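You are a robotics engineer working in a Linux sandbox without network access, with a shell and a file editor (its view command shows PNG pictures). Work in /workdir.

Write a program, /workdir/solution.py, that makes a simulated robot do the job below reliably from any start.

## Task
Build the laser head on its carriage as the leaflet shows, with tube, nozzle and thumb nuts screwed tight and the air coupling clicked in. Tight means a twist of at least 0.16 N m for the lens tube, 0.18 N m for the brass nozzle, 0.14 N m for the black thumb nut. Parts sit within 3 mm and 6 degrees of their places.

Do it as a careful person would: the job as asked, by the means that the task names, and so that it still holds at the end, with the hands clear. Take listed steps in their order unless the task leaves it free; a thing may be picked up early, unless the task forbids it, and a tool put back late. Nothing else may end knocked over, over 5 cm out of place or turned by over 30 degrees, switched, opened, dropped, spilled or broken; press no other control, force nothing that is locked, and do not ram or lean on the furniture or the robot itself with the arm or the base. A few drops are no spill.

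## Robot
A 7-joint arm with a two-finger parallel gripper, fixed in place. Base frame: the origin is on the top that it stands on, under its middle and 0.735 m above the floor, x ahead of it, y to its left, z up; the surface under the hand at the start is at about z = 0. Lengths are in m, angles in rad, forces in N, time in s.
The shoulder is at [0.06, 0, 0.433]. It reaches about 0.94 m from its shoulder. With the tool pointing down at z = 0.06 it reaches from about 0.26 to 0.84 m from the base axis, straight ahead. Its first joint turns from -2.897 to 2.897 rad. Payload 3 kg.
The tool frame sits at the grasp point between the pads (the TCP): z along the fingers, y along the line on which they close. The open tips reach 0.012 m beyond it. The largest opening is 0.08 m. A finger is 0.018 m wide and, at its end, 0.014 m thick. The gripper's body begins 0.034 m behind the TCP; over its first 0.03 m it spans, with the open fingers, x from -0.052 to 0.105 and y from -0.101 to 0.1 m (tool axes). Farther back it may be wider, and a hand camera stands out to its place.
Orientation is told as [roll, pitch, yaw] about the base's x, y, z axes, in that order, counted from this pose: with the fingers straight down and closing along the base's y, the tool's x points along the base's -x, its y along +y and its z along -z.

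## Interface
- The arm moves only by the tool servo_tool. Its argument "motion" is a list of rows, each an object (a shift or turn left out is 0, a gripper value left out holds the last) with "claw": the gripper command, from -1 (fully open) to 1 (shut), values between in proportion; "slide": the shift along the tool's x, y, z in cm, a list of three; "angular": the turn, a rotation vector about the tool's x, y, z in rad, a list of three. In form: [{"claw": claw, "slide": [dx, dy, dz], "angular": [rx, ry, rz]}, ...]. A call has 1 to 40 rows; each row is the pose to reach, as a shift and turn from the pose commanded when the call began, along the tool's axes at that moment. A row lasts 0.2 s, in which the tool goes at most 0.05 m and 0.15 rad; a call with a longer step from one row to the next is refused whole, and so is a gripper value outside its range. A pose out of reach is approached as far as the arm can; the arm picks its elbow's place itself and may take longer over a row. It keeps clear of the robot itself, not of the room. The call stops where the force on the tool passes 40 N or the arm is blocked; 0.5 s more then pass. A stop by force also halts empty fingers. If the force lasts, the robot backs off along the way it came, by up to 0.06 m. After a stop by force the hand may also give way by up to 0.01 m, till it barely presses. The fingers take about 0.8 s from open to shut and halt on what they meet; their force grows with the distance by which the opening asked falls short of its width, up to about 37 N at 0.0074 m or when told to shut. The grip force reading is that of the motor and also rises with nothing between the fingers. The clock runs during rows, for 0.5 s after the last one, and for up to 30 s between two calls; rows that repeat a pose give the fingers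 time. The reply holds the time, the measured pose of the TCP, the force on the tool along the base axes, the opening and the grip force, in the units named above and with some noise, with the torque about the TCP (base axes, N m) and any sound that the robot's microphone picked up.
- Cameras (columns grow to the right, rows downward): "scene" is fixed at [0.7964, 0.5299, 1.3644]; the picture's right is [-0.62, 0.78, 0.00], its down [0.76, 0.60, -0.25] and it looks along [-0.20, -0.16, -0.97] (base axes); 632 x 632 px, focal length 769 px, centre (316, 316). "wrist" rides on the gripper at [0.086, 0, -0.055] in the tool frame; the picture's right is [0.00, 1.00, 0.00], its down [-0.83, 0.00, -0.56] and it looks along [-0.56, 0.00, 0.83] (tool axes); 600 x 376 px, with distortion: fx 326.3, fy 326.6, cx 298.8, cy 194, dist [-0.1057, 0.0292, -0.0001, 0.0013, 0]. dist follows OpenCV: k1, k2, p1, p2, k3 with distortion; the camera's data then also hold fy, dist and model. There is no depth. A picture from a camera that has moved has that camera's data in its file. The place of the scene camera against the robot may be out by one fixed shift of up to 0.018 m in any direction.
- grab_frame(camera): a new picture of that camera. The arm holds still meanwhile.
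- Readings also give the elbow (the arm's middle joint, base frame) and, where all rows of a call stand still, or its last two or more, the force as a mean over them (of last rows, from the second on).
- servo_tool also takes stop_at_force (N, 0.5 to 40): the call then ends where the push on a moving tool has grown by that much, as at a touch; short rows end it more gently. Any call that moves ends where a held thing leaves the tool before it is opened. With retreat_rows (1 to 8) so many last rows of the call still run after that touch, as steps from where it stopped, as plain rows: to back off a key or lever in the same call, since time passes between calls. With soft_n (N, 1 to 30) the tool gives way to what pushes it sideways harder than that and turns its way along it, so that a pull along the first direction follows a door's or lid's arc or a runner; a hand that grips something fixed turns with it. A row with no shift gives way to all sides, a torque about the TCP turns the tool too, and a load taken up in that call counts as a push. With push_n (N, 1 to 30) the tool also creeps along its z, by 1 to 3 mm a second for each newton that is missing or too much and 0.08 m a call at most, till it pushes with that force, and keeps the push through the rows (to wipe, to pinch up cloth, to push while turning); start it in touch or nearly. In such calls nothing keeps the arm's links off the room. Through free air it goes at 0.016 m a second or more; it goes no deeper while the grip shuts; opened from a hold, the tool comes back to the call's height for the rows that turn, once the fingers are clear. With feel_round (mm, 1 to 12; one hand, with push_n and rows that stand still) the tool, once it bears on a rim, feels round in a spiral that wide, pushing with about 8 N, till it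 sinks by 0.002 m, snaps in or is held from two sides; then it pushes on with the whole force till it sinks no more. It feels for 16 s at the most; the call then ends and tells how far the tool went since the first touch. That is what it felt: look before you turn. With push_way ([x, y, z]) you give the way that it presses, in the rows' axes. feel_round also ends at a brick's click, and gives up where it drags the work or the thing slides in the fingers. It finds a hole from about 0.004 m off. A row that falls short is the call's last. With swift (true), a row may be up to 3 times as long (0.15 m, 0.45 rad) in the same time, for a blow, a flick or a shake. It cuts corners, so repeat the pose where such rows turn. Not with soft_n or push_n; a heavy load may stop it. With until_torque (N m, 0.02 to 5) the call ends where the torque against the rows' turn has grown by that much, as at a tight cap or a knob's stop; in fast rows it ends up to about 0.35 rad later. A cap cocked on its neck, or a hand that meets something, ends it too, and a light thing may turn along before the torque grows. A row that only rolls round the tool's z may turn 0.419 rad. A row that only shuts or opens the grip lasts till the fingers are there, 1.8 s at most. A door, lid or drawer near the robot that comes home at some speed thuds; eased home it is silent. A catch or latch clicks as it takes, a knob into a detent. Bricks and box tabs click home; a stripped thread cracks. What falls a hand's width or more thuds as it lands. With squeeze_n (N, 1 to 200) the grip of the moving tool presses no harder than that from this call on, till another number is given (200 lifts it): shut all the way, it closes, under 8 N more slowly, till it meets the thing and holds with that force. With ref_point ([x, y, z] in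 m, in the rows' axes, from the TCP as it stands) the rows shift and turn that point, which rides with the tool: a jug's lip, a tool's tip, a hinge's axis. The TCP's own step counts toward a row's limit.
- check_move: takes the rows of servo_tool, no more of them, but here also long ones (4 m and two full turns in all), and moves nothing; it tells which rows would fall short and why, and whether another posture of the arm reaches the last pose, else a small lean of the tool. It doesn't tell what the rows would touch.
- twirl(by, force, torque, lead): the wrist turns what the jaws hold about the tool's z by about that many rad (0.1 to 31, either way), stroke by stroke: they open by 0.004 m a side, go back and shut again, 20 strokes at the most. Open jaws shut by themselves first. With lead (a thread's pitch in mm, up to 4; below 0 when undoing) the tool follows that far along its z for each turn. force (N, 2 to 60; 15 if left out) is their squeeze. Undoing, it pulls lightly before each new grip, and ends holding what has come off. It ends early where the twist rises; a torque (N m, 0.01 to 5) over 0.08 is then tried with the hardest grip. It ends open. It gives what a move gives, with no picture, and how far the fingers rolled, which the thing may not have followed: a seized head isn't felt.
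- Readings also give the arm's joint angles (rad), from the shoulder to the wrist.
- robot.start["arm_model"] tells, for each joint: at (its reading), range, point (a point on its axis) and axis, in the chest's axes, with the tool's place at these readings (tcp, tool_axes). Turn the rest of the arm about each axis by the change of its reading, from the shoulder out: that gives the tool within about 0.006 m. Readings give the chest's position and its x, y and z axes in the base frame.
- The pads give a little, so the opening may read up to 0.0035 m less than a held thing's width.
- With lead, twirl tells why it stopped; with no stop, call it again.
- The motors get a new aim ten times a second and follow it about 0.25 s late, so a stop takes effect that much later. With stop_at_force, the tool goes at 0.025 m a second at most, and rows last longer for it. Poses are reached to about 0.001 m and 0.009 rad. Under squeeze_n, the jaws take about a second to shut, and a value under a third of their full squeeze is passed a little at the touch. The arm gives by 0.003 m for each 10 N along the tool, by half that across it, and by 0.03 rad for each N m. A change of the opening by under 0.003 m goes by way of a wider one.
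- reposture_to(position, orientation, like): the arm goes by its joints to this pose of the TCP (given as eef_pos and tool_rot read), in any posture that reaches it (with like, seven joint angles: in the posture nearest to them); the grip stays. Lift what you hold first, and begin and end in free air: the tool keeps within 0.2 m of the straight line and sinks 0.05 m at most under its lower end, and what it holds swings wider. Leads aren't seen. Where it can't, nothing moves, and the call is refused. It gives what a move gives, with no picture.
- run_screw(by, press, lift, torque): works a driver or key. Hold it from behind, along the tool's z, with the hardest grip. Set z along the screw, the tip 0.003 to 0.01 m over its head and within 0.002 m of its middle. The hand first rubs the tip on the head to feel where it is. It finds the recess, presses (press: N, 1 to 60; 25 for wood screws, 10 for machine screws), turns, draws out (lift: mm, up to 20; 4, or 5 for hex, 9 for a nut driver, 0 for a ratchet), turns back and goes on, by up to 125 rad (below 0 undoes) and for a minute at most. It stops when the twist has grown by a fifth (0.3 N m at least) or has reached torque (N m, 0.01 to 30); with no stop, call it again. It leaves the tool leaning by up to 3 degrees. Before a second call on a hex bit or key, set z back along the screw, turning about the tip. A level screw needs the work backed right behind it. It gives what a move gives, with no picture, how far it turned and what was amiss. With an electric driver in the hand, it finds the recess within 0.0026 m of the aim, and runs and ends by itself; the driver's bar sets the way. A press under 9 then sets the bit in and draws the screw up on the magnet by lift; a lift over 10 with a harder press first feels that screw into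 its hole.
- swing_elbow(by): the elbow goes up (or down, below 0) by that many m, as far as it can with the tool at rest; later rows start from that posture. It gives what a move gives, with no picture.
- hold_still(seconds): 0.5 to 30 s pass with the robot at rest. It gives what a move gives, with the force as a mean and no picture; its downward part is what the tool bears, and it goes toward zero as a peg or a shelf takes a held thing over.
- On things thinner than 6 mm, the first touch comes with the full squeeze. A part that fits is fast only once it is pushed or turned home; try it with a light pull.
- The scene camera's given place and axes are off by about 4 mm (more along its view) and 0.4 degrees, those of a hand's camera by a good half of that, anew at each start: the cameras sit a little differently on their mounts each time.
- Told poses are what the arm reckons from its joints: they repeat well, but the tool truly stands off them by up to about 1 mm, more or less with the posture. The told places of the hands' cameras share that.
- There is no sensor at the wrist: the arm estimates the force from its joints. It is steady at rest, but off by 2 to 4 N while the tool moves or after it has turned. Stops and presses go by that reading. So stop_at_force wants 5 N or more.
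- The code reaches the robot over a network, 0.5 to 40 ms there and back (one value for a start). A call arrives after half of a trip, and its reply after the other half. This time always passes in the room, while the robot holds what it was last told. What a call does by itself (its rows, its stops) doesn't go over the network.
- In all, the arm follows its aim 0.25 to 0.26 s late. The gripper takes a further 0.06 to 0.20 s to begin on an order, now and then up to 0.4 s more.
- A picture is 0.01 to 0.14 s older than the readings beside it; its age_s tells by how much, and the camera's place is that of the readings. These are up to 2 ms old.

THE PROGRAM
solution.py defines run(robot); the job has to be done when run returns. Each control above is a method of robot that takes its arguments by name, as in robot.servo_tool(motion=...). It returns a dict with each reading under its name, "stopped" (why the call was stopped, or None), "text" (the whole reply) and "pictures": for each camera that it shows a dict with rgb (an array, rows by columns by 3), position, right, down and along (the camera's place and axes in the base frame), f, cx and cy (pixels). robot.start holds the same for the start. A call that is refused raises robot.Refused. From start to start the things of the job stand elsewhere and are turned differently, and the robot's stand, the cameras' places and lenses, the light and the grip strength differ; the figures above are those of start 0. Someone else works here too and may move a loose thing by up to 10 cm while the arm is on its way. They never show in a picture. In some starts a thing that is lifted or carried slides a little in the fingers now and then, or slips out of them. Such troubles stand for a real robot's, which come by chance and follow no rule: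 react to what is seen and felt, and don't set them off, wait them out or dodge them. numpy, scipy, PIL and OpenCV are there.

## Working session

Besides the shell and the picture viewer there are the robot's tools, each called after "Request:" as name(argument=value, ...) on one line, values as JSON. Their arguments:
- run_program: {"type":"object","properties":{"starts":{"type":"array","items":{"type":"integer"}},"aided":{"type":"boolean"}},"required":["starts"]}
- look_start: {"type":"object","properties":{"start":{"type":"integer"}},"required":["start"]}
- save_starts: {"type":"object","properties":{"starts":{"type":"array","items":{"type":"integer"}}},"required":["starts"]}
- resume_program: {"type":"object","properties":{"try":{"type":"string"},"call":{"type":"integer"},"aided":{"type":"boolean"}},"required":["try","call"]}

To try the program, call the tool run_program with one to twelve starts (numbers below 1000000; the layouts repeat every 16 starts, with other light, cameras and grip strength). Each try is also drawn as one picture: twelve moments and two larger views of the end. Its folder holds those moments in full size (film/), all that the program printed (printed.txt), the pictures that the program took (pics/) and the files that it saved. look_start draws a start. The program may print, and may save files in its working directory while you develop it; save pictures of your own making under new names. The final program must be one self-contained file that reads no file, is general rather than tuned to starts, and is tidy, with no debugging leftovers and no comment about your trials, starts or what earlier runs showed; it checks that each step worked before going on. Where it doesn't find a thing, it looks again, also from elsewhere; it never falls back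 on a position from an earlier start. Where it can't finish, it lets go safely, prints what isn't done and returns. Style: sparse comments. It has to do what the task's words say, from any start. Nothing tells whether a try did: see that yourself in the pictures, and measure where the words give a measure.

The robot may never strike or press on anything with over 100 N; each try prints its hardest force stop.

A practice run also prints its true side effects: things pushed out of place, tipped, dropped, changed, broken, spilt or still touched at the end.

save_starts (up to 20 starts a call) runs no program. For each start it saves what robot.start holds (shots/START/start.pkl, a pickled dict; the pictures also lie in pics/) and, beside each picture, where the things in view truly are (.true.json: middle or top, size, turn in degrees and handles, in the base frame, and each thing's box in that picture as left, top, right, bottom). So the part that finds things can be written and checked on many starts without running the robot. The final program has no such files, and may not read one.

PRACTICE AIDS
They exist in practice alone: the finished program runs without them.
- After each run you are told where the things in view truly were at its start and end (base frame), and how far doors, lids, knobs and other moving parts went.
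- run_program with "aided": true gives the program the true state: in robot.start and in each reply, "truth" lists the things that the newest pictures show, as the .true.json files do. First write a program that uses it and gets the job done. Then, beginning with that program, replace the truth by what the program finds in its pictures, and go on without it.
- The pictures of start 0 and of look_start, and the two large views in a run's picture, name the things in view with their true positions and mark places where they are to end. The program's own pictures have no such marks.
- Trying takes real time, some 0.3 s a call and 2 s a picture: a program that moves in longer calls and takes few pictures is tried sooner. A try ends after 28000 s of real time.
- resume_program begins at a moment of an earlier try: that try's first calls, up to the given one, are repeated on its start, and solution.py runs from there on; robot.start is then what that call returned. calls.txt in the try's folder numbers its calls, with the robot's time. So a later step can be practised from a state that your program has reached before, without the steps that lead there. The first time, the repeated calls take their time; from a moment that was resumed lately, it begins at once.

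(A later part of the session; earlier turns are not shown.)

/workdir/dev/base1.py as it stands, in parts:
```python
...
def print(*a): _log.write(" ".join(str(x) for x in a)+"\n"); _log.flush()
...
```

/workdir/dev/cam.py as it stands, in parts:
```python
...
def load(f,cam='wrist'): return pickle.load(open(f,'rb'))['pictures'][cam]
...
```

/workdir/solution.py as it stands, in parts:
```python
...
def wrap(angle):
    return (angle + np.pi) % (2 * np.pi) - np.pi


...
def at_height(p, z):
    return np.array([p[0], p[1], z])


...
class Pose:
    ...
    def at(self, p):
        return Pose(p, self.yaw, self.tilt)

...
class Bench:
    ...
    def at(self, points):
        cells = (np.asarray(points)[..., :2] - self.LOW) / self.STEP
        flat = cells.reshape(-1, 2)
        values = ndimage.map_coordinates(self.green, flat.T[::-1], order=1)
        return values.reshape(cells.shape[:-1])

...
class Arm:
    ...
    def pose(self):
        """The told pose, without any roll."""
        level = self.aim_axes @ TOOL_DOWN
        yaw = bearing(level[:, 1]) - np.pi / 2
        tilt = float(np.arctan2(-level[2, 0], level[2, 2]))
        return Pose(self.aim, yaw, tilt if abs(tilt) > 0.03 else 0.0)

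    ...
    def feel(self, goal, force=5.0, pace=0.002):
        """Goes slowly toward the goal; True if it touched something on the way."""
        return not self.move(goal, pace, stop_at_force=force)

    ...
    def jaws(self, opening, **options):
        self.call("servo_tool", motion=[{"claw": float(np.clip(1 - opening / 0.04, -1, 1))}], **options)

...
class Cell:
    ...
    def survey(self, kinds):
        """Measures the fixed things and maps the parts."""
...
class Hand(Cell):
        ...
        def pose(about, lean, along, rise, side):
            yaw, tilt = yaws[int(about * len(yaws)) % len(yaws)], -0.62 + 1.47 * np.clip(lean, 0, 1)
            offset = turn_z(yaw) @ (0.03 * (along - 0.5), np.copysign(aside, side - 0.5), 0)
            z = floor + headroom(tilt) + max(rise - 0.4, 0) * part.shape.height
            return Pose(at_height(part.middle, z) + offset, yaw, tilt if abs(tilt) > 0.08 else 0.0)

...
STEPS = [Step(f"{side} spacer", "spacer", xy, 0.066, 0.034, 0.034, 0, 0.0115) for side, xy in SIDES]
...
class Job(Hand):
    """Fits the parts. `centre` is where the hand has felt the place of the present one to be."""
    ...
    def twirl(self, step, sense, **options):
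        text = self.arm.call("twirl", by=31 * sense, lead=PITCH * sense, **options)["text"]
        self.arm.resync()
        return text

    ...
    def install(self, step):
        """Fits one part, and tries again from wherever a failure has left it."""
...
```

```bash
cd /workdir && ls runs/045_start1096/pics | head -8; ls runs/045_start1096/pics | wc -l; cat runs/045_start1096/pics/$(ls runs/045_start1096/pics | grep json | sed -n 5p); grep -n "^class Pose" -A32 solution.py; sed -n 374,440p solution.py; sed -n 226,242p runs/045_start1096/calls.txt
```

```text
000_scene.json
000_scene.png
000_wrist.json
000_wrist.png
004_wrist.json
004_wrist.png
007_wrist.json
007_wrist.png
74
{"position": [0.6795, 0.0553, 0.2092], "right": [-0.9625, -0.2714, 0.0007], "down": [-0.2245, 0.7974, 0.5601], "along": [-0.1525, 0.5389, -0.8285], "f": 326.3, "cx": 298.8, "cy": 194.0, "fy": 326.6, "dist": [-0.1057, 0.0292, -0.0001, 0.0013, 0], "model": "radial", "age_s": 0.033}744:class Pose:
745-    """A place of the TCP; yaw turns the tool about the vertical, tilt then raises its camera side."""
746-
747-    def __init__(self, p, yaw, tilt=0.0):
748-        self.p, self.yaw, self.tilt = np.array(p, float), float(yaw), float(tilt)
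749-        self.axes = turn_z(yaw) @ turn((0, tilt, 0)) @ TOOL_DOWN
750-
751-    def shifted(self, by):
752-        return Pose(self.p + by, self.yaw, self.tilt)
753-
754-    def at(self, p):
755-        return Pose(p, self.yaw, self.tilt)
756-
757-    def back(self, distance):
758-        return self.shifted(-distance * self.axes[:, 2])
759-
760-    def like(self, other):
761-        return np.allclose(self.p, other.p, atol=0.004) and np.allclose(self.axes, other.axes, atol=0.03)
762-
763-
764-Frame = namedtuple("Frame", "p axes")
765-
766-
767-def between(a, b, pace):
768-    """Poses on the straight line from a to b; longer moves start and end gently."""
769-    yaw_by = wrap(b.yaw - a.yaw)
770-    count = int(np.ceil(max(np.linalg.norm(b.p - a.p) / pace, np.hypot(yaw_by, b.tilt - a.tilt) / 0.1, 1)))
771-    shares = np.arange(1, count + 1) / count
772-    if count > 1:
773-        shares = np.r_[0.4 / count, shares[:-1], 1 - 0.35 / count, 1]
774-    return [Pose(a.p + t * (b.p - a.p), a.yaw + t * yaw_by, a.tilt + t * (b.tilt - a.tilt)) for t in shares]
775-
776-
# ---------------------------------------------------------------- the parts

RED, BLUE, BRASS, WHITE, BLACK, STEEL, NAVY, SHEEN = range(1, 9)


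class Shape:
    """A part's body, standing on its foot; sizes are given in mm. Lying, its top end points down by `dip`."""
    radius = height = dip = 0.0
    symmetric = False

    def material(self, points):
        raise NotImplementedError

    def trace(self, starts, ways, first, last):
        """The first material on each ray, or 0."""
        found = self.material(starts[..., None, :] + np.arange(first, last, 0.7 * MM)[:, None] * ways[..., None, :])
        return np.take_along_axis(found, (found > 0).argmax(-1)[..., None], -1)[..., 0]

    def visible(self, points, tangents, eye):
        free = self.trace(points, unit(eye - points), 1.6 * MM, np.hypot(2 * self.radius, self.height)) == 0
        return points[free], tangents[free]


class Turned(Shape):
    """Bands (z0, z1, r0, r1, material) round an axis, later ones over earlier ones, and the edges (z, r) that show."""
    CELL = 0.25

    def __init__(self, bands, edges, symmetric=False, dip=0.0):
        self.radius = max(max(band[2:4]) for band in bands) * MM
        self.height = max(band[1] for band in bands) * MM
        self.bands = [band for band in bands if band[4] and band[1] - band[0] > 2]
        self.edges, self.symmetric, self.dip = edges, symmetric, dip
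        z, r = np.mgrid[-0.5:self.height / MM / self.CELL + 1, 0.5:self.radius / MM / self.CELL + 1] * self.CELL
        self.table = np.zeros(z.shape, np.uint8)
        for z0, z1, r0, r1, material in bands:
            self.table[(z > z0) & (z < z1) & (r < r0 + (r1 - r0) * (z - z0) / (z1 - z0))] = material

    def material(self, points):
        rows = np.clip(points[..., 2] / (self.CELL * MM) + 1, 0, len(self.table) - 1).astype(int)
        columns = np.minimum(np.hypot(points[..., 0], points[..., 1]) / (self.CELL * MM), self.table.shape[1] - 1)
        return self.table[rows, columns.astype(int)]

    def outline(self, eye):
        pieces = [circle((0, 0, z * MM), r * MM, int(12 + 3 * r)) for z, r in self.edges]
        for z0, z1, r0, r1, material in self.bands:
            cosine = (r0 + (r1 - r0) * (eye[2] / MM - z0) / (z1 - z0)) * MM / max(np.hypot(*eye[:2]), 1e-6)
            if abs(cosine) < 0.97:
                for side in (-1, 1):
                    out = heading(bearing(eye) + side * np.arccos(cosine))
                    pieces.append(along_edges([(r0 * out + z0 * UP) * MM, (r1 * out + z1 * UP) * MM], 0.002, False))
        return self.visible(*(np.vstack(z) for z in zip(*pieces)), eye)


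class Slide(Shape):
    """The mirror slide; its arrow points along x."""
    radius, height = 16 * MM, 36 * MM
    CORNERS = np.array([[6, -15, 0], [6, 15, 0], [0, 15, 0], [-6, 9, 0], [-6, -15, 0]]) * MM
    ARROW = np.array([[4.7, -2, 36], [-3.3, 4, 36], [-3.3, -8, 36]]) * MM

    def material(self, points):
        x, y, z = np.moveaxis(points / MM, -1, 0)
        inside = (np.abs(x) < 6) & (np.abs(y) < 15) & (y - x < 15) & (z > 0) & (z < 36)
        arrow = (z > 35) & (x > -3.3) & (np.abs(y + 2) < 0.75 * (4.7 - x))
        mirror = (x > 5) & (np.hypot(y, z - 12) < 8)
        return inside * np.where(arrow, WHITE, np.where(mirror, BRASS, NAVY))

    def outline(self, eye):
226 670.3 s servo_tool
227 672.3 s servo_tool
228 740.2 s twirl
229 741.1 s servo_tool
230 743.1 s servo_tool
231 779.5 s twirl
232 780.4 s servo_tool
233 781.1 s servo_tool
234 782.7 s servo_tool
235 784.5 s servo_tool
236 785.3 s servo_tool
237 786.6 s servo_tool
238 788.2 s servo_tool
239 789.6 s servo_tool
240 791.1 s servo_tool
241 793.5 s reposture_to
242 794.9 s servo_tool
```

```bash
cd /workdir && cat > dev/twist.py <<'EOF'
import numpy as np


def run(robot):
    s = robot.start
    print("start", s["eef_pos"], s["opening"], s["joint angles"][6])
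    print(s["text"][:700])
    r = robot.servo_tool(motion=[{"claw": 1.0}], squeeze_n=200)
    r = robot.hold_still(seconds=1)
    base, yaw0 = r["ft_torque"][2], r["tool_rot"][2]
    print("gripped", r["opening"], r["grasp_force"], "torque", base)

    def step(by, asked):
        robot.servo_tool(motion=[{"angular": [0, 0, by]}])
        r = robot.hold_still(seconds=0.5)
        t = r["ft_torque"][2] - base
        print(f"asked {asked:+.3f} turned {-(r['tool_rot'][2] - yaw0):+.3f} torque {t:+.3f} z {r['eef_pos'][2]:.4f}")
        return t

    asked = 0.0
    print("tightening")
    for _ in range(14):
        asked += 0.01
        if abs(step(0.01, asked)) > 0.2:
            break
    print("undoing")
    for _ in range(30):
        asked -= 0.012
        step(-0.012, asked)
    robot.servo_tool(motion=[{"claw": 0.0}])
EOF
cp dev/twist.py solution.py
```

```text
(no output)
```

Request:
resume_program(try="045_start1096", call=118, aided=true)

```text
start 1096: the program ran to its end; ended at 425 s after 75 calls; force stops 0; side effects: none; picture: runs/046_start1096/film.png
truly, at the start (base frame, m): blue mirror slide middle [0.65, 0.282, 0.018], turned -20.0 degrees; red dot pointer middle [0.558, 0.002, 0.017], turned 108.0 degrees; mounted lens middle [0.763, 0.313, 0.008], turned -30.0 degrees; red seal ring middle [0.502, 0.318, 0.004], turned 68.0 degrees; steel spacer middle [0.544, 0.042, 0.005], turned -173.0 degrees; white guide wheel middle [0.661, 0.033, 0.006], turned 177.0 degrees; steel spacer middle [0.391, -0.089, 0.005], turned 102.0 degrees; white guide wheel middle [0.422, 0.207, 0.006], turned 122.0 degrees; air coupling middle [0.697, 0.268, 0.015], turned -119.0 degrees; lens tube middle [0.509, 0.212, 0.018], turned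 168.0 degrees; brass nozzle middle [0.737, 0.395, 0.021], turned 111.0 degrees; black thumb nut middle [0.319, 0.088, 0.007], turned -3.0 degrees; black thumb nut middle [0.47, 0.152, 0.007], turned -171.0 degrees; drilled block middle [0.509, -0.071, 0.008], turned -135.0 degrees; leaflet middle [0.782, -0.052, 0.133], turned -135.0 degrees
truly, at the end (base frame, m): blue mirror slide middle [0.65, 0.282, 0.018], turned -20.0 degrees; mounted lens middle [0.763, 0.313, 0.008], turned -30.0 degrees; red seal ring middle [0.502, 0.318, 0.004], turned 68.0 degrees; steel spacer middle [0.6, 0.204, 0.039], turned -162.0 degrees; white guide wheel middle [0.546, 0.15, 0.05], turned 174.0 degrees; steel spacer middle [0.546, 0.15, 0.039], turned 137.0 degrees; white guide wheel middle [0.6, 0.204, 0.05], turned 120.0 degrees; air coupling middle [0.697, 0.268, 0.015], turned -119.0 degrees; lens tube middle [0.509, 0.212, 0.018], turned 168.0 degrees; brass nozzle middle [0.737, 0.395, 0.021], turned 111.0 degrees; black thumb nut middle [0.319, 0.088, 0.007], turned -3.0 degrees; black thumb nut middle [0.6, 0.204, 0.062], turned 19.0 degrees; drilled block middle [0.509, -0.071, 0.008], turned -135.0 degrees; leaflet middle [0.782, -0.052, 0.133], turned -135.0 degrees
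start [0.5998, 0.2041, 0.072] 0.0367 -0.723
time: 359.1
eef_pos: [0.5998, 0.2041, 0.072]
tool_rot: [0.0, -0.003, 1.354]
force: [-1.4, 2.3, -0.4]
mean force: [-1.27, 2.27, -0.38]
ft_torque: [-0.01, -0.1, 0.04]
opening: 0.0367
grasp_force: 0.0
joint angles: [0.108, 0.77, 0.216, 2.016, -0.393, 0.394, -0.723]
elbow: [0.3339, 0.0481, 0.6039]
chest position: [-0.0001, 0.0, 0.433]
chest axes: [[1.0, 0.0, 0.0], [0.0, 1.0, 0.0], [0.0, 0.0, 1.0]]
fingers rolled: 1.134
strokes: 3
stopped: the twist at the wrist rose to the torque asked for
gripped 0.0226 35.1 torque 0.04
tightening
asked +0.010 turned +0.004 torque -0.020 z 0.0720
asked +0.020 turned +0.018 torque +0.050 z 0.0720
asked +0.030 turned +0.022 torque +0.150 z 0.0720
asked +0.040 turned +0.035 torque +0.160 z 0.0720
asked +0.050 turned +0.045 torque +0.200 z 0.0720
asked +0.060 turned +0.058 torque +0.250 z 0.0720
undoing
asked +0.048 turned +0.054 torque -0.020 z 0.0720
asked +0.036 turned +0.044 torque -0.250 z 0.0720
asked +0.024 turned +0.033 torque -0.150 z 0.0720
asked +0.012 turned +0.021 torque -0.240 z 0.0720
asked +0.000 turned +0.011 torque -0.230 z 0.0720
asked -0.012 turned -0.001 torque -0.170 z 0.0720
asked -0.024 turned -0.017 torque -0.230 z 0.0720
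asked -0.036 turned -0.027 torque -0.250 z 0.0720
asked -0.048 turned -0.040 torque -0.270 z 0.0720
asked -0.060 turned -0.054 torque -0.250 z 0.0720
asked -0.072 turned -0.068 torque -0.210 z 0.0720
asked -0.084 turned -0.078 torque -0.280 z 0.0720
asked -0.096 turned -0.090 torque -0.210 z 0.0720
asked -0.108 turned -0.105 torque -0.280 z 0.0720
asked -0.120 turned -0.116 torque -0.220 z 0.0720
asked -0.132 turned -0.125 torque -0.100 z 0.0720
asked -0.144 turned -0.139 torque -0.180 z 0.0720
asked -0.156 turned -0.153 torque -0.050 z 0.0720
asked -0.168 turned -0.162 torque -0.100 z 0.0720
asked -0.180 turned -0.176 torque -0.150 z 0.0720
asked -0.192 turned -0.185 torque -0.190 z 0.0720
asked -0.204 turned -0.200 torque -0.170 z 0.0720
asked -0.216 turned -0.214 torque -0.190 z 0.0720
asked -0.228 turned -0.225 torque -0.160 z 0.0720
asked -0.240 turned -0.237 torque -0.110 z 0.0720
asked -0.252 turned -0.247 torque -0.090 z 0.0720
asked -0.264 turned -0.263 torque -0.220 z 0.0720
asked -0.276 turned -0.270 torque -0.190 z 0.0720
asked -0.288 turned -0.282 torque -0.070 z 0.0720
asked -0.300 turned -0.296 torque -0.050 z 0.0720
```

```bash
cd /workdir && cp bak/clean_0248.py solution.py && cmp solution.py bak/clean_0248.py && echo restored
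```

```text
restored
```

```bash
cd /workdir && cp dev/twist.py solution.py
```

```text
(no output)
```

Request:
resume_program(try="045_start1096", call=231, aided=true)

```text
start 1096: the program ran to its end; ended at 835 s after 65 calls; force stops 0; side effects: none; picture: runs/047_start1096/film.png
truly, at the start (base frame, m): blue mirror slide middle [0.65, 0.282, 0.018], turned -20.0 degrees; red dot pointer middle [0.558, 0.002, 0.017], turned 108.0 degrees; mounted lens middle [0.763, 0.313, 0.008], turned -30.0 degrees; red seal ring middle [0.502, 0.318, 0.004], turned 68.0 degrees; steel spacer middle [0.544, 0.042, 0.005], turned -173.0 degrees; white guide wheel middle [0.661, 0.033, 0.006], turned 177.0 degrees; steel spacer middle [0.391, -0.089, 0.005], turned 102.0 degrees; white guide wheel middle [0.422, 0.207, 0.006], turned 122.0 degrees; air coupling middle [0.697, 0.268, 0.015], turned -119.0 degrees; lens tube middle [0.509, 0.212, 0.018], turned 168.0 degrees; brass nozzle middle [0.737, 0.395, 0.021], turned 111.0 degrees; black thumb nut middle [0.319, 0.088, 0.007], turned -3.0 degrees; black thumb nut middle [0.47, 0.152, 0.007], turned -171.0 degrees; drilled block middle [0.509, -0.071, 0.008], turned -135.0 degrees; leaflet middle [0.782, -0.052, 0.133], turned -135.0 degrees
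truly, at the end (base frame, m): blue mirror slide middle [0.646, 0.165, 0.06], turned -135.0 degrees; red dot pointer middle [0.593, 0.094, 0.059], turned 94.0 degrees; mounted lens middle [0.763, 0.313, 0.008], turned -30.0 degrees; red seal ring middle [0.502, 0.318, 0.004], turned 68.0 degrees; steel spacer middle [0.6, 0.204, 0.039], turned -162.0 degrees; white guide wheel middle [0.546, 0.15, 0.05], turned 174.0 degrees; steel spacer middle [0.546, 0.15, 0.039], turned 137.0 degrees; white guide wheel middle [0.6, 0.204, 0.05], turned 120.0 degrees; air coupling middle [0.575, 0.112, 0.065], turned -127.0 degrees; lens tube middle [0.615, 0.134, 0.078], turned 40.0 degrees; brass nozzle middle [0.737, 0.395, 0.021], turned 111.0 degrees; black thumb nut middle [0.546, 0.15, 0.062], turned 78.0 degrees; black thumb nut middle [0.6, 0.204, 0.062], turned 2.0 degrees; leaflet middle [0.782, -0.052, 0.133], turned -135.0 degrees
start [0.6149, 0.1334, 0.0927] 0.0445 -0.73
time: 777.4
eef_pos: [0.6149, 0.1334, 0.0927]
tool_rot: [0.0, -0.014, 1.141]
force: [-2.2, 0.1, -2.0]
mean force: [-2.29, 0.27, -2.02]
ft_torque: [0.05, -0.3, -0.27]
opening: 0.0445
grasp_force: 0.0
joint angles: [0.037, 0.695, 0.171, 2.077, -0.264, 0.382, -0.73]
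elbow: [0.3239, 0.0241, 0.6239]
chest position: [-0.0001, 0.0, 0.433]
chest axes: [[1.0, 0.0, 0.0], [0.0, 1.0, 0.0], [0.0, 0.0, 1.0]]
fingers rolled: 4.363
strokes: 4
stopped: the twist at the wrist rose to the torque asked for
gripped 0.0284 35.1 torque -0.27
tightening
asked +0.010 turned +0.001 torque +0.240 z 0.0927
undoing
asked -0.002 turned -0.000 torque +0.080 z 0.0927
asked -0.014 turned -0.011 torque -0.230 z 0.0927
asked -0.026 turned -0.020 torque -0.240 z 0.0927
asked -0.038 turned -0.028 torque -0.200 z 0.0927
asked -0.050 turned -0.046 torque -0.220 z 0.0927
asked -0.062 turned -0.056 torque -0.250 z 0.0927
asked -0.074 turned -0.065 torque -0.290 z 0.0927
asked -0.086 turned -0.076 torque -0.340 z 0.0927
asked -0.098 turned -0.095 torque -0.340 z 0.0927
asked -0.110 turned -0.105 torque -0.230 z 0.0927
asked -0.122 turned -0.115 torque -0.160 z 0.0927
asked -0.134 turned -0.128 torque -0.160 z 0.0927
asked -0.146 turned -0.138 torque -0.160 z 0.0927
asked -0.158 turned -0.152 torque +0.050 z 0.0927
asked -0.170 turned -0.164 torque +0.000 z 0.0927
asked -0.182 turned -0.177 torque -0.090 z 0.0927
asked -0.194 turned -0.189 torque -0.020 z 0.0927
asked -0.206 turned -0.203 torque -0.130 z 0.0927
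asked -0.218 turned -0.215 torque -0.190 z 0.0927
asked -0.230 turned -0.227 torque -0.030 z 0.0927
asked -0.242 turned -0.243 torque -0.030 z 0.0927
asked -0.254 turned -0.252 torque -0.060 z 0.0927
asked -0.266 turned -0.266 torque +0.020 z 0.0927
asked -0.278 turned -0.276 torque +0.030 z 0.0927
asked -0.290 turned -0.285 torque -0.040 z 0.0927
asked -0.302 turned -0.304 torque +0.080 z 0.0927
asked -0.314 turned -0.315 torque +0.030 z 0.0927
asked -0.326 turned -0.322 torque -0.080 z 0.0927
asked -0.338 turned -0.341 torque +0.020 z 0.0927
asked -0.350 turned -0.348 torque +0.000 z 0.0927
```

Request:
resume_program(try="045_start1096", call=305, aided=true)

```text
start 1096: the program ran to its end; ended at 1098 s after 91 calls; force stops 0; side effects: none; picture: runs/048_start1096/film.png
truly, at the start (base frame, m): blue mirror slide middle [0.65, 0.282, 0.018], turned -20.0 degrees; red dot pointer middle [0.558, 0.002, 0.017], turned 108.0 degrees; mounted lens middle [0.763, 0.313, 0.008], turned -30.0 degrees; red seal ring middle [0.502, 0.318, 0.004], turned 68.0 degrees; steel spacer middle [0.544, 0.042, 0.005], turned -173.0 degrees; white guide wheel middle [0.661, 0.033, 0.006], turned 177.0 degrees; steel spacer middle [0.391, -0.089, 0.005], turned 102.0 degrees; white guide wheel middle [0.422, 0.207, 0.006], turned 122.0 degrees; air coupling middle [0.697, 0.268, 0.015], turned -119.0 degrees; lens tube middle [0.509, 0.212, 0.018], turned 168.0 degrees; brass nozzle middle [0.737, 0.395, 0.021], turned 111.0 degrees; black thumb nut middle [0.319, 0.088, 0.007], turned -3.0 degrees; black thumb nut middle [0.47, 0.152, 0.007], turned -171.0 degrees; drilled block middle [0.509, -0.071, 0.008], turned -135.0 degrees; leaflet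 middle [0.782, -0.052, 0.133], turned -135.0 degrees
truly, at the end (base frame, m): blue mirror slide middle [0.646, 0.165, 0.06], turned -135.0 degrees; white guide wheel middle [0.546, 0.15, 0.05], turned 174.0 degrees; steel spacer middle [0.546, 0.15, 0.039], turned 137.0 degrees; white guide wheel middle [0.6, 0.204, 0.05], turned 120.0 degrees; air coupling middle [0.575, 0.112, 0.065], turned -127.0 degrees; lens tube middle [0.615, 0.134, 0.078], turned 20.0 degrees; brass nozzle middle [0.615, 0.134, 0.112], turned -100.0 degrees; black thumb nut middle [0.546, 0.15, 0.062], turned 78.0 degrees; black thumb nut middle [0.6, 0.204, 0.062], turned 2.0 degrees; leaflet middle [0.782, -0.052, 0.133], turned -135.0 degrees; drilled block middle [0.509, -0.071, 0.008], turned -135.0 degrees
asp_force: 0.0
joint angles: [0.719, 0.707, -0.431, 2.073, 0.625, 0.466, 2.035]
elbow: [0.2799, 0.1471, 0.6249]
chest position: [-0.0001, 0.0, 0.433]
chest axes: [[1.0, 0.0, 0.0], [0.0, 1.0, 0.0], [0.0, 0.0, 1.0]]
fingers rolled: 16.232
strokes: 6
gripped 0.0336 35.3 torque -0.38
tightening
asked +0.010 turned +0.009 torque -0.030 z 0.1116
asked +0.020 turned +0.023 torque -0.040 z 0.1116
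asked +0.030 turned +0.031 torque -0.130 z 0.1116
asked +0.040 turned +0.040 torque -0.080 z 0.1116
asked +0.050 turned +0.049 torque +0.030 z 0.1116
asked +0.060 turned +0.063 torque +0.020 z 0.1116
asked +0.070 turned +0.070 torque +0.040 z 0.1116
asked +0.080 turned +0.079 torque -0.010 z 0.1116
asked +0.090 turned +0.085 torque +0.080 z 0.1116
asked +0.100 turned +0.099 torque +0.000 z 0.1116
asked +0.110 turned +0.108 torque +0.020 z 0.1116
asked +0.120 turned +0.117 torque +0.070 z 0.1116
asked +0.130 turned +0.131 torque +0.000 z 0.1116
asked +0.140 turned +0.140 torque +0.100 z 0.1116
undoing
asked +0.128 turned +0.131 torque -0.060 z 0.1116
asked +0.116 turned +0.122 torque -0.290 z 0.1116
asked +0.104 turned +0.108 torque -0.070 z 0.1116
asked +0.092 turned +0.094 torque -0.150 z 0.1116
asked +0.080 turned +0.088 torque -0.060 z 0.1116
asked +0.068 turned +0.070 torque -0.100 z 0.1116
asked +0.056 turned +0.056 torque -0.120 z 0.1116
asked +0.044 turned +0.047 torque -0.050 z 0.1116
asked +0.032 turned +0.032 torque -0.150 z 0.1116
asked +0.020 turned +0.023 torque -0.070 z 0.1116
asked +0.008 turned +0.009 torque -0.220 z 0.1116
asked -0.004 turned -0.000 torque -0.130 z 0.1116
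asked -0.016 turned -0.014 torque -0.170 z 0.1116
asked -0.028 turned -0.023 torque -0.150 z 0.1116
asked -0.040 turned -0.038 torque -0.150 z 0.1116
asked -0.052 turned -0.047 torque -0.040 z 0.1116
asked -0.064 turned -0.063 torque -0.170 z 0.1117
asked -0.076 turned -0.072 torque -0.170 z 0.1117
asked -0.088 turned -0.089 torque -0.110 z 0.1117
asked -0.100 turned -0.096 torque -0.050 z 0.1117
asked -0.112 turned -0.110 torque -0.070 z 0.1117
asked -0.124 turned -0.119 torque -0.100 z 0.1117
asked -0.136 turned -0.136 torque -0.120 z 0.1117
asked -0.148 turned -0.145 torque -0.140 z 0.1117
asked -0.160 turned -0.159 torque -0.210 z 0.1117
asked -0.172 turned -0.168 torque -0.090 z 0.1117
asked -0.184 turned -0.181 torque -0.050 z 0.1117
asked -0.196 turned -0.195 torque +0.040 z 0.1117
asked -0.208 turned -0.204 torque -0.010 z 0.1117
asked -0.220 turned -0.218 torque -0.050 z 0.1117
```

```bash
cd /workdir && cp bak/clean_0248.py solution.py && cmp solution.py runs/045_start1096/solution.py && echo restored
```

```text
restored
```

```bash
cd /workdir && cat > dev/twist_tail.py <<'EOF'


def run(robot):
    job = Job(robot)
    job.survey([step.kind for step in STEPS])
    for step in STEPS:
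        job.install(step)
    arm, step = job.arm, STEPS[-1]
    arm.jaws(0.05)
    arm.feel(arm.pose.at(at_height(job.centre, step.seat + 0.016)), 8, 0.005)
    arm.jaws(0, squeeze_n=200)
    r = robot.hold_still(seconds=1)
    base, yaw0 = r["ft_torque"][2], r["tool_rot"][2]
    print("gripped", r["opening"], r["eef_pos"])

    def sweep(by, count):
        out = []
        for _ in range(count):
            robot.servo_tool(motion=[{"angular": [0, 0, by]}])
            r = robot.hold_still(seconds=0.5)
            out.append(f"{wrap(yaw0 - r['tool_rot'][2]):+.3f}:{r['ft_torque'][2] - base:+.2f}")
        print(by, " ".join(out))

    sweep(0.008, 5)
    sweep(-0.012, 14)
    sweep(-0.04, 14)
    robot.servo_tool(motion=[{"claw": -0.3}])
EOF
cat bak/clean_0248.py dev/twist_tail.py > solution.py
cat > dev/seq.py <<'EOF'
import sys, glob, json, os, numpy as np
for d in sorted(glob.glob('runs/045_start*')):
    calls = [l.split() for l in open(d + '/calls.txt')]
    tw = [int(c[0]) for c in calls if c[-1] == 'twirl']
    out = []
    for f in sorted(glob.glob(d + '/pics/*_wrist.json'))[1:]:
        j = json.load(open(f)); n = int(os.path.basename(f)[:3])
        dn, al, p = map(np.array, (j['down'], j['along'], j['position']))
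        x, z = -0.83 * dn - 0.56 * al, -0.56 * dn + 0.83 * al
        tcp = p - 0.086 * x + 0.055 * z
        tilt = np.arccos(np.clip(-z[2] / np.linalg.norm(z), -1, 1))
        out.append(f"{n}({tcp[0]*1e3:.0f},{tcp[1]*1e3:.0f},{tcp[2]*1e3:.0f}{'' if tilt < 0.08 else f' t{tilt:.1f}'})")
    print(d[-4:], len(out), 'twirls', tw); print('  ', ' '.join(out))
EOF
python3 dev/seq.py
```

```text
1096 35 twirls [112, 115, 118, 140, 143, 146, 228, 231, 302, 305]
   4(521,196,187) 7(551,194,154) 10(656,138,154) 12(639,109,154) 15(460,444,220 t0.3) 18(251,184,220 t0.3) 20(418,-180,219 t0.3) 25(763,434,220 t0.3) 30(540,41,68) 39(598,205,96) 56(388,-89,69) 64(544,149,95) 79(419,208,68) 87(598,204,96) 104(659,33,69) 111(545,149,96) 126(469,153,70) 134(597,204,97) 159(316,88,70) 167(543,150,97) 191(696,268,82) 197(573,112,103) 214(558,2,87) 221(591,94,108) 235(648,282,88) 241(644,165,109) 254(506,212,85) 261(613,134,114) 281(760,314,74) 287(613,134,131) 301(500,319,69) 307(614,135,135) 320(734,386,69 t0.2) 333(658,387,70) 339(613,134,136)
1097 44 twirls [168, 171, 174, 213, 216, 219, 302, 305, 366, 369]
   2(314,306,187) 6(324,318,154) 8(448,310,155) 11(445,276,154) 14(112,507,220 t0.3) 18(677,500,220 t0.3) 27(361,-118,308 t0.5) 37(220,740,219 t0.3) 41(-1,274,220 t0.3) 44(340,101,125 t0.6) 48(573,306,220 t0.3) 51(-110,420,219 t0.3) 63(114,-304,171 t0.3) 68(318,-72,63 t0.6) 90(222,104,68 t0.4) 99(221,103,68 t0.4) 102(195,317,69) 109(388,347,96) 126(230,189,69) 133(335,294,96) 149(280,236,69) 155(388,347,96) 170(212,391,69) 176(335,293,96) 190(333,391,70) 197(388,347,97) 220(116,398,70) 236(256,254,143 t0.3) 240(286,335,70) 247(334,293,97) 271(543,373,83) 277(364,255,103) 292(458,244,87) 300(382,238,109) 314(490,595,88) 321(436,309,110) 334(362,474,86) 340(403,277,115) 362(601,529,74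) 368(404,279,132) 382(588,333,69) 388(404,279,136) 403(446,445,70) 409(404,278,136)
1098 40 twirls [132, 135, 138, 160, 163, 286, 289, 349, 352]
   3(239,499,188) 7(248,524,155) 9(364,564,154) 12(375,532,154) 15(10,609,220 t0.3) 18(46,338,220 t0.3) 20(481,169,220 t0.3) 28(-13,819,220 t0.3) 31(471,713,218 t0.5) 39(344,-35,172 t0.3) 43(222,127,69 t0.2) 58(74,394,69) 65(279,566,96) 83(371,137,69) 90(277,490,96) 104(219,321,69) 113(277,565,96) 127(79,485,69) 133(278,490,96) 148(221,433,70) 156(278,565,97) 180(284,233,70) 187(278,490,97) 209(172,489,51 t0.9) 223(117,488,51 t0.9) 236(123,442,82) 243(325,484,103) 259(290,369,87) 266(350,484,109) 280(449,667,78 t0.6) 294(283,678,88) 300(339,572,110) 313(186,556,86) 319(338,527,114) 341(270,737,74) 347(338,528,131) 360(130,733,69) 366(338,528,134) 381(420,585,69) 387(338,527,136)
1099 35 twirls [128, 131, 134, 156, 159, 162, 165, 254, 257, 315, 318]
   4(392,246,188) 7(402,254,154) 10(519,222,155) 12(511,189,154) 15(229,475,220 t0.3) 19(772,358,219 t0.3) 29(366,-152,220 t0.3) 34(226,366,68) 42(459,273,96) 61(205,148,63 t0.6) 76(244,307,69) 84(405,220,97) 99(298,210,69) 107(458,274,96) 121(340,316,69) 128(406,220,96) 144(416,94,69) 152(459,273,97) 178(255,162,69) 185(405,219,96) 212(490,78,82) 218(434,183,104) 233(213,-52,77 t0.6) 244(265,286,87) 251(453,163,109) 265(621,472,89) 271(505,235,109) 284(591,185,85) 290(475,204,115) 309(497,405,75) 315(475,204,132) 328(593,514,69) 334(475,204,134) 348(367,409,69) 354(475,203,136)
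1100 38 twirls [139, 142, 145, 167, 170, 173, 255, 258, 318, 321]
   4(398,213,187) 7(427,227,154) 10(541,182,155) 12(529,150,155) 15(277,446,220 t0.3) 19(797,284,219 t0.3) 23(428,625,220 t0.3) 27(206,309,171 t0.3) 31(789,-86,218 t0.5) 35(703,25,219 t0.3) 39(301,-37,296 t0.5) 44(577,244,69) 52(517,222,95) 69(562,293,69) 76(440,222,95) 93(396,294,69) 101(516,222,96) 118(201,66,62 t0.6) 137(296,274,69) 144(440,222,96) 158(363,134,70) 166(515,221,97) 191(203,254,69) 198(440,222,97) 221(246,197,83) 227(434,176,103) 245(400,75,88) 252(434,149,108) 265(676,276,89) 271(523,162,109) 285(461,69,86) 292(478,162,114) 312(589,162,74) 318(478,162,132) 331(718,132,68) 337(479,162,135) 352(363,208,70) 358(478,162,136)
1101 41 twirls [128, 131, 134, 168, 171, 174, 297, 300, 360, 363]
   4(470,-279,187) 6(335,-267,155) 9(340,-302,154) 11(461,-290,154) 14(687,-410,219 t0.3) 16(697,-45,219 t0.3) 19(452,-649,204) 31(372,101,220 t0.3) 34(26,-226,218 t0.5) 39(284,-236,69) 47(450,-284,96) 64(293,-72,69 t0.2) 78(420,-47,69) 85(396,-230,96) 100(368,-137,69) 108(450,-283,96) 124(587,-328,68) 131(396,-230,96) 145(457,34,70) 152(450,-282,97) 178(102,-185,65 t0.5) 191(399,-68,70) 197(396,-229,97) 222(527,-228,71 t0.6) 234(548,-174,82) 240(359,-258,104) 256(314,-435,87) 262(340,-277,109) 275(676,-456,89) 290(444,-409,143 t0.3) 294(478,-429,52 t0.9) 307(505,-440,89) 313(413,-330,109) 328(779,-258,86) 335(381,-297,115) 355(719,-330,74) 361(381,-298,131) 375(598,-449,69) 381(381,-298,134) 395(619,-510,70) 401(381,-298,137)
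1102 37 twirls [112, 115, 118, 150, 153, 156, 250, 253, 311, 314]
   3(456,170,188) 7(482,180,155) 9(589,122,154) 12(572,91,154) 15(736,-132,218 t0.5) 18(368,399,219 t0.3) 21(837,147,220 t0.3) 23(695,421,219 t0.3) 26(333,74,172 t0.3) 31(414,65,69) 40(567,171,96) 57(287,292,69) 64(489,172,96) 82(442,295,69) 89(566,171,96) 104(653,178,69) 111(490,171,96) 126(417,189,70) 134(565,170,98) 159(243,183,69 t0.2) 171(289,257,70) 178(490,170,97) 201(404,373,83) 207(484,123,104) 223(357,115,87) 230(485,98,108) 243(395,120,89) 250(572,110,110) 265(867,68,79 t0.5) 277(768,106,86) 285(528,110,115) 305(678,231,74) 311(528,109,131) 324(650,313,69) 331(528,110,135) 343(694,33,70) 349(528,110,137)
1103 48 twirls [132, 135, 138, 158, 161, 164, 299, 302, 388, 391]
   3(455,265,188) 7(475,272,155) 9(592,232,154) 12(582,200,155) 15(328,493,220 t0.3) 19(755,-37,218 t0.5) 21(816,312,220 t0.3) 24(215,218,220 t0.3) 28(399,110,69) 37(566,269,96) 53(253,107,68 t0.3) 67(290,264,69) 77(290,267,143 t0.3) 81(295,280,69) 89(491,269,96) 106(412,303,69) 114(568,268,96) 128(384,374,69) 135(492,268,96) 150(490,431,70) 157(566,269,96) 180(439,469,70) 187(491,269,97) 211(452,218,85) 220(351,265,144 t0.3) 224(323,295,51 t0.9) 234(317,237,143 t0.3) 238(266,297,51 t0.9) 252(250,294,51 t0.9) 266(281,272,82) 273(485,222,103) 287(512,92,87) 294(485,196,109) 309(737,323,89) 315(572,208,109) 330(620,452,86) 337(528,209,115) 358(580,116,74) 364(529,209,132) 378(746,137,69) 384(529,210,135) 399(599,348,69) 402(606,405,70) 416(527,116,143 t0.3) 418(406,295,143 t0.3) 420(676,325,143 t0.3) 425(710,413,70) 431(529,208,136)
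1104 40 twirls [139, 142, 145, 165, 168, 171, 274, 277, 339, 342]
   3(419,173,188) 7(432,182,154) 9(544,123,154) 12(528,93,154) 15(312,424,220 t0.3) 19(832,201,220 t0.3) 23(271,237,171 t0.3) 27(677,570,220 t0.3) 31(433,573,220 t0.3) 35(257,-113,296 t0.5) 40(363,236,69) 49(520,170,96) 66(301,366,69) 73(444,171,96) 88(458,329,69) 95(520,170,96) 111(296,-56,69 t0.2) 119(227,-66,65 t0.5) 134(301,256,69) 141(444,171,96) 157(474,14,69) 165(519,170,96) 188(207,382,70) 195(443,170,96) 218(211,195,79 t0.4) 229(271,287,82) 236(438,123,104) 251(337,63,87) 259(438,98,109) 273(833,264,77 t0.6) 285(721,256,89) 291(525,110,109) 304(729,35,85) 310(480,110,114) 331(584,28,74) 337(481,111,131) 351(722,130,69) 357(482,110,136) 372(653,180,70) 378(482,111,135)
1105 39 twirls [131, 134, 137, 162, 165, 168, 171, 252, 255, 325, 328]
   3(406,231,188) 7(417,249,154) 9(535,213,154) 12(525,181,154) 16(702,-56,220 t0.3) 20(820,314,220 t0.3) 24(126,354,205) 29(466,93,68) 37(433,181,96) 53(766,333,69 t0.2) 68(741,126,69) 76(509,182,96) 91(633,191,69) 99(433,182,96) 115(451,343,69) 122(510,182,95) 137(565,62,70) 145(566,62,69) 148(710,234,70) 155(434,181,97) 178(351,157,143 t0.3) 180(622,158,143 t0.3) 183(606,136,70) 190(509,182,97) 216(579,214,82) 223(515,228,102) 237(696,41,87) 244(516,255,109) 259(91,310,88) 265(427,240,109) 280(648,249,85) 286(470,241,115) 306(244,339,75) 312(473,241,132) 325(364,303,68) 331(471,240,135) 345(268,-5,69 t0.2) 356(413,5,69) 362(471,241,136)
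1106 40 twirls [135, 138, 141, 177, 180, 183, 186, 269, 272, 331, 334]
   3(207,438,188) 7(216,467,154) 9(329,509,154) 12(340,477,155) 15(-44,556,220 t0.3) 19(352,156,218 t0.5) 28(465,737,220 t0.3) 32(-3,301,220 t0.3) 36(131,810,219 t0.3) 40(231,149,296 t0.5) 44(621,567,172 t0.3) 65(-52,690,220 t0.3) 69(155,369,69) 78(281,523,96) 94(275,307,68) 96(275,307,69) 105(228,469,95) 121(313,630,69) 128(282,523,96) 142(12,486,69) 149(228,468,96) 164(207,384,70) 172(281,523,96) 199(255,157,69 t0.2) 211(150,346,70) 219(227,469,96) 246(356,379,82) 253(257,431,103) 267(84,277,87) 274(274,414,109) 288(324,728,88) 294(327,484,110) 310(360,668,86) 317(295,453,114) 338(245,612,74) 344(297,454,132) 357(516,553,69) 363(296,454,135) 377(372,571,70) 383(296,453,136)
1107 38 twirls [134, 137, 140, 162, 165, 168, 264, 267, 341, 344]
   4(544,-267,188) 6(407,-274,155) 9(415,-310,154) 11(535,-286,154) 14(768,-4,219 t0.3) 16(778,-346,220 t0.3) 19(135,-229,218 t0.5) 26(498,-622,219 t0.3) 39(389,90,220 t0.3) 44(424,-188,69) 58(329,-229,69) 67(523,-285,96) 81(453,-93,69) 88(469,-230,96) 105(359,-332,70) 113(523,-283,96) 128(699,-314,69) 135(469,-230,96) 150(368,-150,70) 157(522,-283,97) 183(284,-278,70) 190(469,-229,97) 215(163,-204,79 t0.3) 227(387,-112,82) 234(431,-260,104) 250(489,57,87) 257(414,-278,108) 271(717,-407,88) 277(484,-331,110) 291(553,-343,85) 299(453,-299,114) 319(396,-408,74) 325(453,-300,132) 339(722,-451,68 t0.4) 352(642,-408,69) 358(454,-301,136) 372(615,-152,69) 379(453,-299,136)
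```

Request:
resume_program(try="045_start1096", call=0, aided=true)

```text
refused: call: 1 to 314 in that try
```

```bash
cd /workdir && cp bak/clean_0248.py solution.py && cmp solution.py runs/045_start1096/solution.py && echo restored
```

```text
restored
```

```bash
cd /workdir && cat > dev/twist2.py <<'EOF'
import numpy as np


def run(robot):
    for _ in range(4):
        r = robot.twirl(by=31, lead=1.0, force=28, torque=1.8 * 0.18)
        print("twirl", r["eef_pos"], r["text"].splitlines()[-3:])
        if "rose to the torque" in r["text"]:
            break
    robot.servo_tool(motion=[{"claw": 1.0}], squeeze_n=200)
    r = robot.hold_still(seconds=1)
    base, yaw0 = r["ft_torque"][2], r["tool_rot"][2]
    print("gripped", r["opening"], r["eef_pos"], base)

    def sweep(by, count):
        out = []
        for _ in range(count):
            robot.servo_tool(motion=[{"angular": [0, 0, by]}])
            r = robot.hold_still(seconds=0.5)
            turned = (yaw0 - r["tool_rot"][2] + np.pi) % (2 * np.pi) - np.pi
            out.append(f"{turned:+.3f}:{r['ft_torque'][2] - base:+.2f}")
        print(by, " ".join(out))

    sweep(0.008, 5)
    sweep(-0.012, 12)
    sweep(-0.05, 14)
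    robot.servo_tool(motion=[{"claw": -0.3}])
EOF
cp dev/twist2.py solution.py
cat > dev/slipsheet.py <<'EOF'
import cv2, numpy as np
def sheet(name, rows):
    w, h, n = 400, 250, 4
    out = np.zeros((h * len(rows), w * n, 3), np.uint8)
    for i, (s, ks) in enumerate(rows):
        for j, k in enumerate(ks):
            im = cv2.resize(cv2.imread(f'runs/045_start{s}/pics/{k:03d}_wrist.png'), (w, h), interpolation=cv2.INTER_AREA)
            cv2.putText(im, f'{s} #{k}', (4, 16), 0, 0.55, (0, 255, 255), 2)
            out[i*h:(i+1)*h, j*w:(j+1)*w] = im
    cv2.imwrite(name, out)
sheet('/tmp/slipA.png', [(1097, [220, 236, 240, 247]), (1101, [275, 290, 294, 307]), (1103, [67, 77, 81, 89]), (1103, [211, 220, 224, 238]), (1103, [399, 402, 416, 425])])
sheet('/tmp/slipB.png', [(1105, [137, 145, 148, 183]), (1107, [44, 58, 67]), (1098, [12, 209, 223, 236]), (1106, [94, 96, 105]), (1097, [68, 90, 99, 102])])
EOF
python3 dev/slipsheet.py
```

```text
(no output)
```

Request:
resume_program(try="045_start1096", call=305, aided=true)

```text
start 1096: the program ran to its end; ended at 1162 s after 67 calls; force stops 0; side effects: none; picture: runs/049_start1096/film.png
truly, at the start (base frame, m): blue mirror slide middle [0.65, 0.282, 0.018], turned -20.0 degrees; red dot pointer middle [0.558, 0.002, 0.017], turned 108.0 degrees; mounted lens middle [0.763, 0.313, 0.008], turned -30.0 degrees; red seal ring middle [0.502, 0.318, 0.004], turned 68.0 degrees; steel spacer middle [0.544, 0.042, 0.005], turned -173.0 degrees; white guide wheel middle [0.661, 0.033, 0.006], turned 177.0 degrees; steel spacer middle [0.391, -0.089, 0.005], turned 102.0 degrees; white guide wheel middle [0.422, 0.207, 0.006], turned 122.0 degrees; air coupling middle [0.697, 0.268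, 0.015], turned -119.0 degrees; lens tube middle [0.509, 0.212, 0.018], turned 168.0 degrees; brass nozzle middle [0.737, 0.395, 0.021], turned 111.0 degrees; black thumb nut middle [0.319, 0.088, 0.007], turned -3.0 degrees; black thumb nut middle [0.47, 0.152, 0.007], turned -171.0 degrees; drilled block middle [0.509, -0.071, 0.008], turned -135.0 degrees; leaflet middle [0.782, -0.052, 0.133], turned -135.0 degrees
truly, at the end (base frame, m): blue mirror slide middle [0.646, 0.165, 0.06], turned -135.0 degrees; red dot pointer middle [0.593, 0.094, 0.059], turned 94.0 degrees; steel spacer middle [0.6, 0.204, 0.039], turned -162.0 degrees; white guide wheel middle [0.546, 0.15, 0.05], turned 174.0 degrees; steel spacer middle [0.546, 0.15, 0.039], turned 137.0 degrees; white guide wheel middle [0.6, 0.204, 0.05], turned 120.0 degrees; air coupling middle [0.575, 0.112, 0.065], turned -127.0 degrees; lens tube middle [0.615, 0.134, 0.078], turned 55.0 degrees; brass nozzle middle [0.615, 0.134, 0.11], turned 86.0 degrees; black thumb nut middle [0.546, 0.15, 0.062], turned 78.0 degrees; black thumb nut middle [0.6, 0.204, 0.062], turned 2.0 degrees; leaflet middle [0.782, -0.052, 0.133], turned -135.0 degrees
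twirl [0.6149, 0.1335, 0.1112] ['chest axes: [[1.0, 0.0, 0.0], [0.0, 1.0, 0.0], [0.0, 0.0, 1.0]]', 'fingers rolled: 15.708', 'strokes: 6']
twirl [0.615, 0.1338, 0.111] ['fingers rolled: 0.209', 'strokes: 2', 'stopped: the twist at the wrist rose to the torque asked for']
gripped 0.0335 [0.615, 0.1338, 0.111] -0.14
0.008 +0.005:+0.09 +0.014:+0.16 +0.021:+0.21 +0.033:+0.06 +0.038:+0.10
-0.012 +0.037:-0.03 +0.021:-0.08 +0.014:-0.08 -0.002:-0.08 -0.011:-0.11 -0.027:+0.00 -0.037:-0.02 -0.045:-0.04 -0.061:-0.09 -0.071:-0.10 -0.087:-0.13 -0.095:-0.01
-0.05 -0.146:-0.20 -0.194:-0.21 -0.248:-0.20 -0.295:+0.01 -0.344:-0.07 -0.396:-0.12 -0.445:-0.01 -0.500:+0.00 -0.544:-0.01 -0.601:+0.08 -0.649:-0.05 -0.696:+0.03 -0.747:+0.03 -0.794:+0.02
```

```bash
cd /workdir && cp bak/clean_0248.py solution.py && cmp solution.py runs/045_start1096/solution.py && echo restored
```

```text
restored
```

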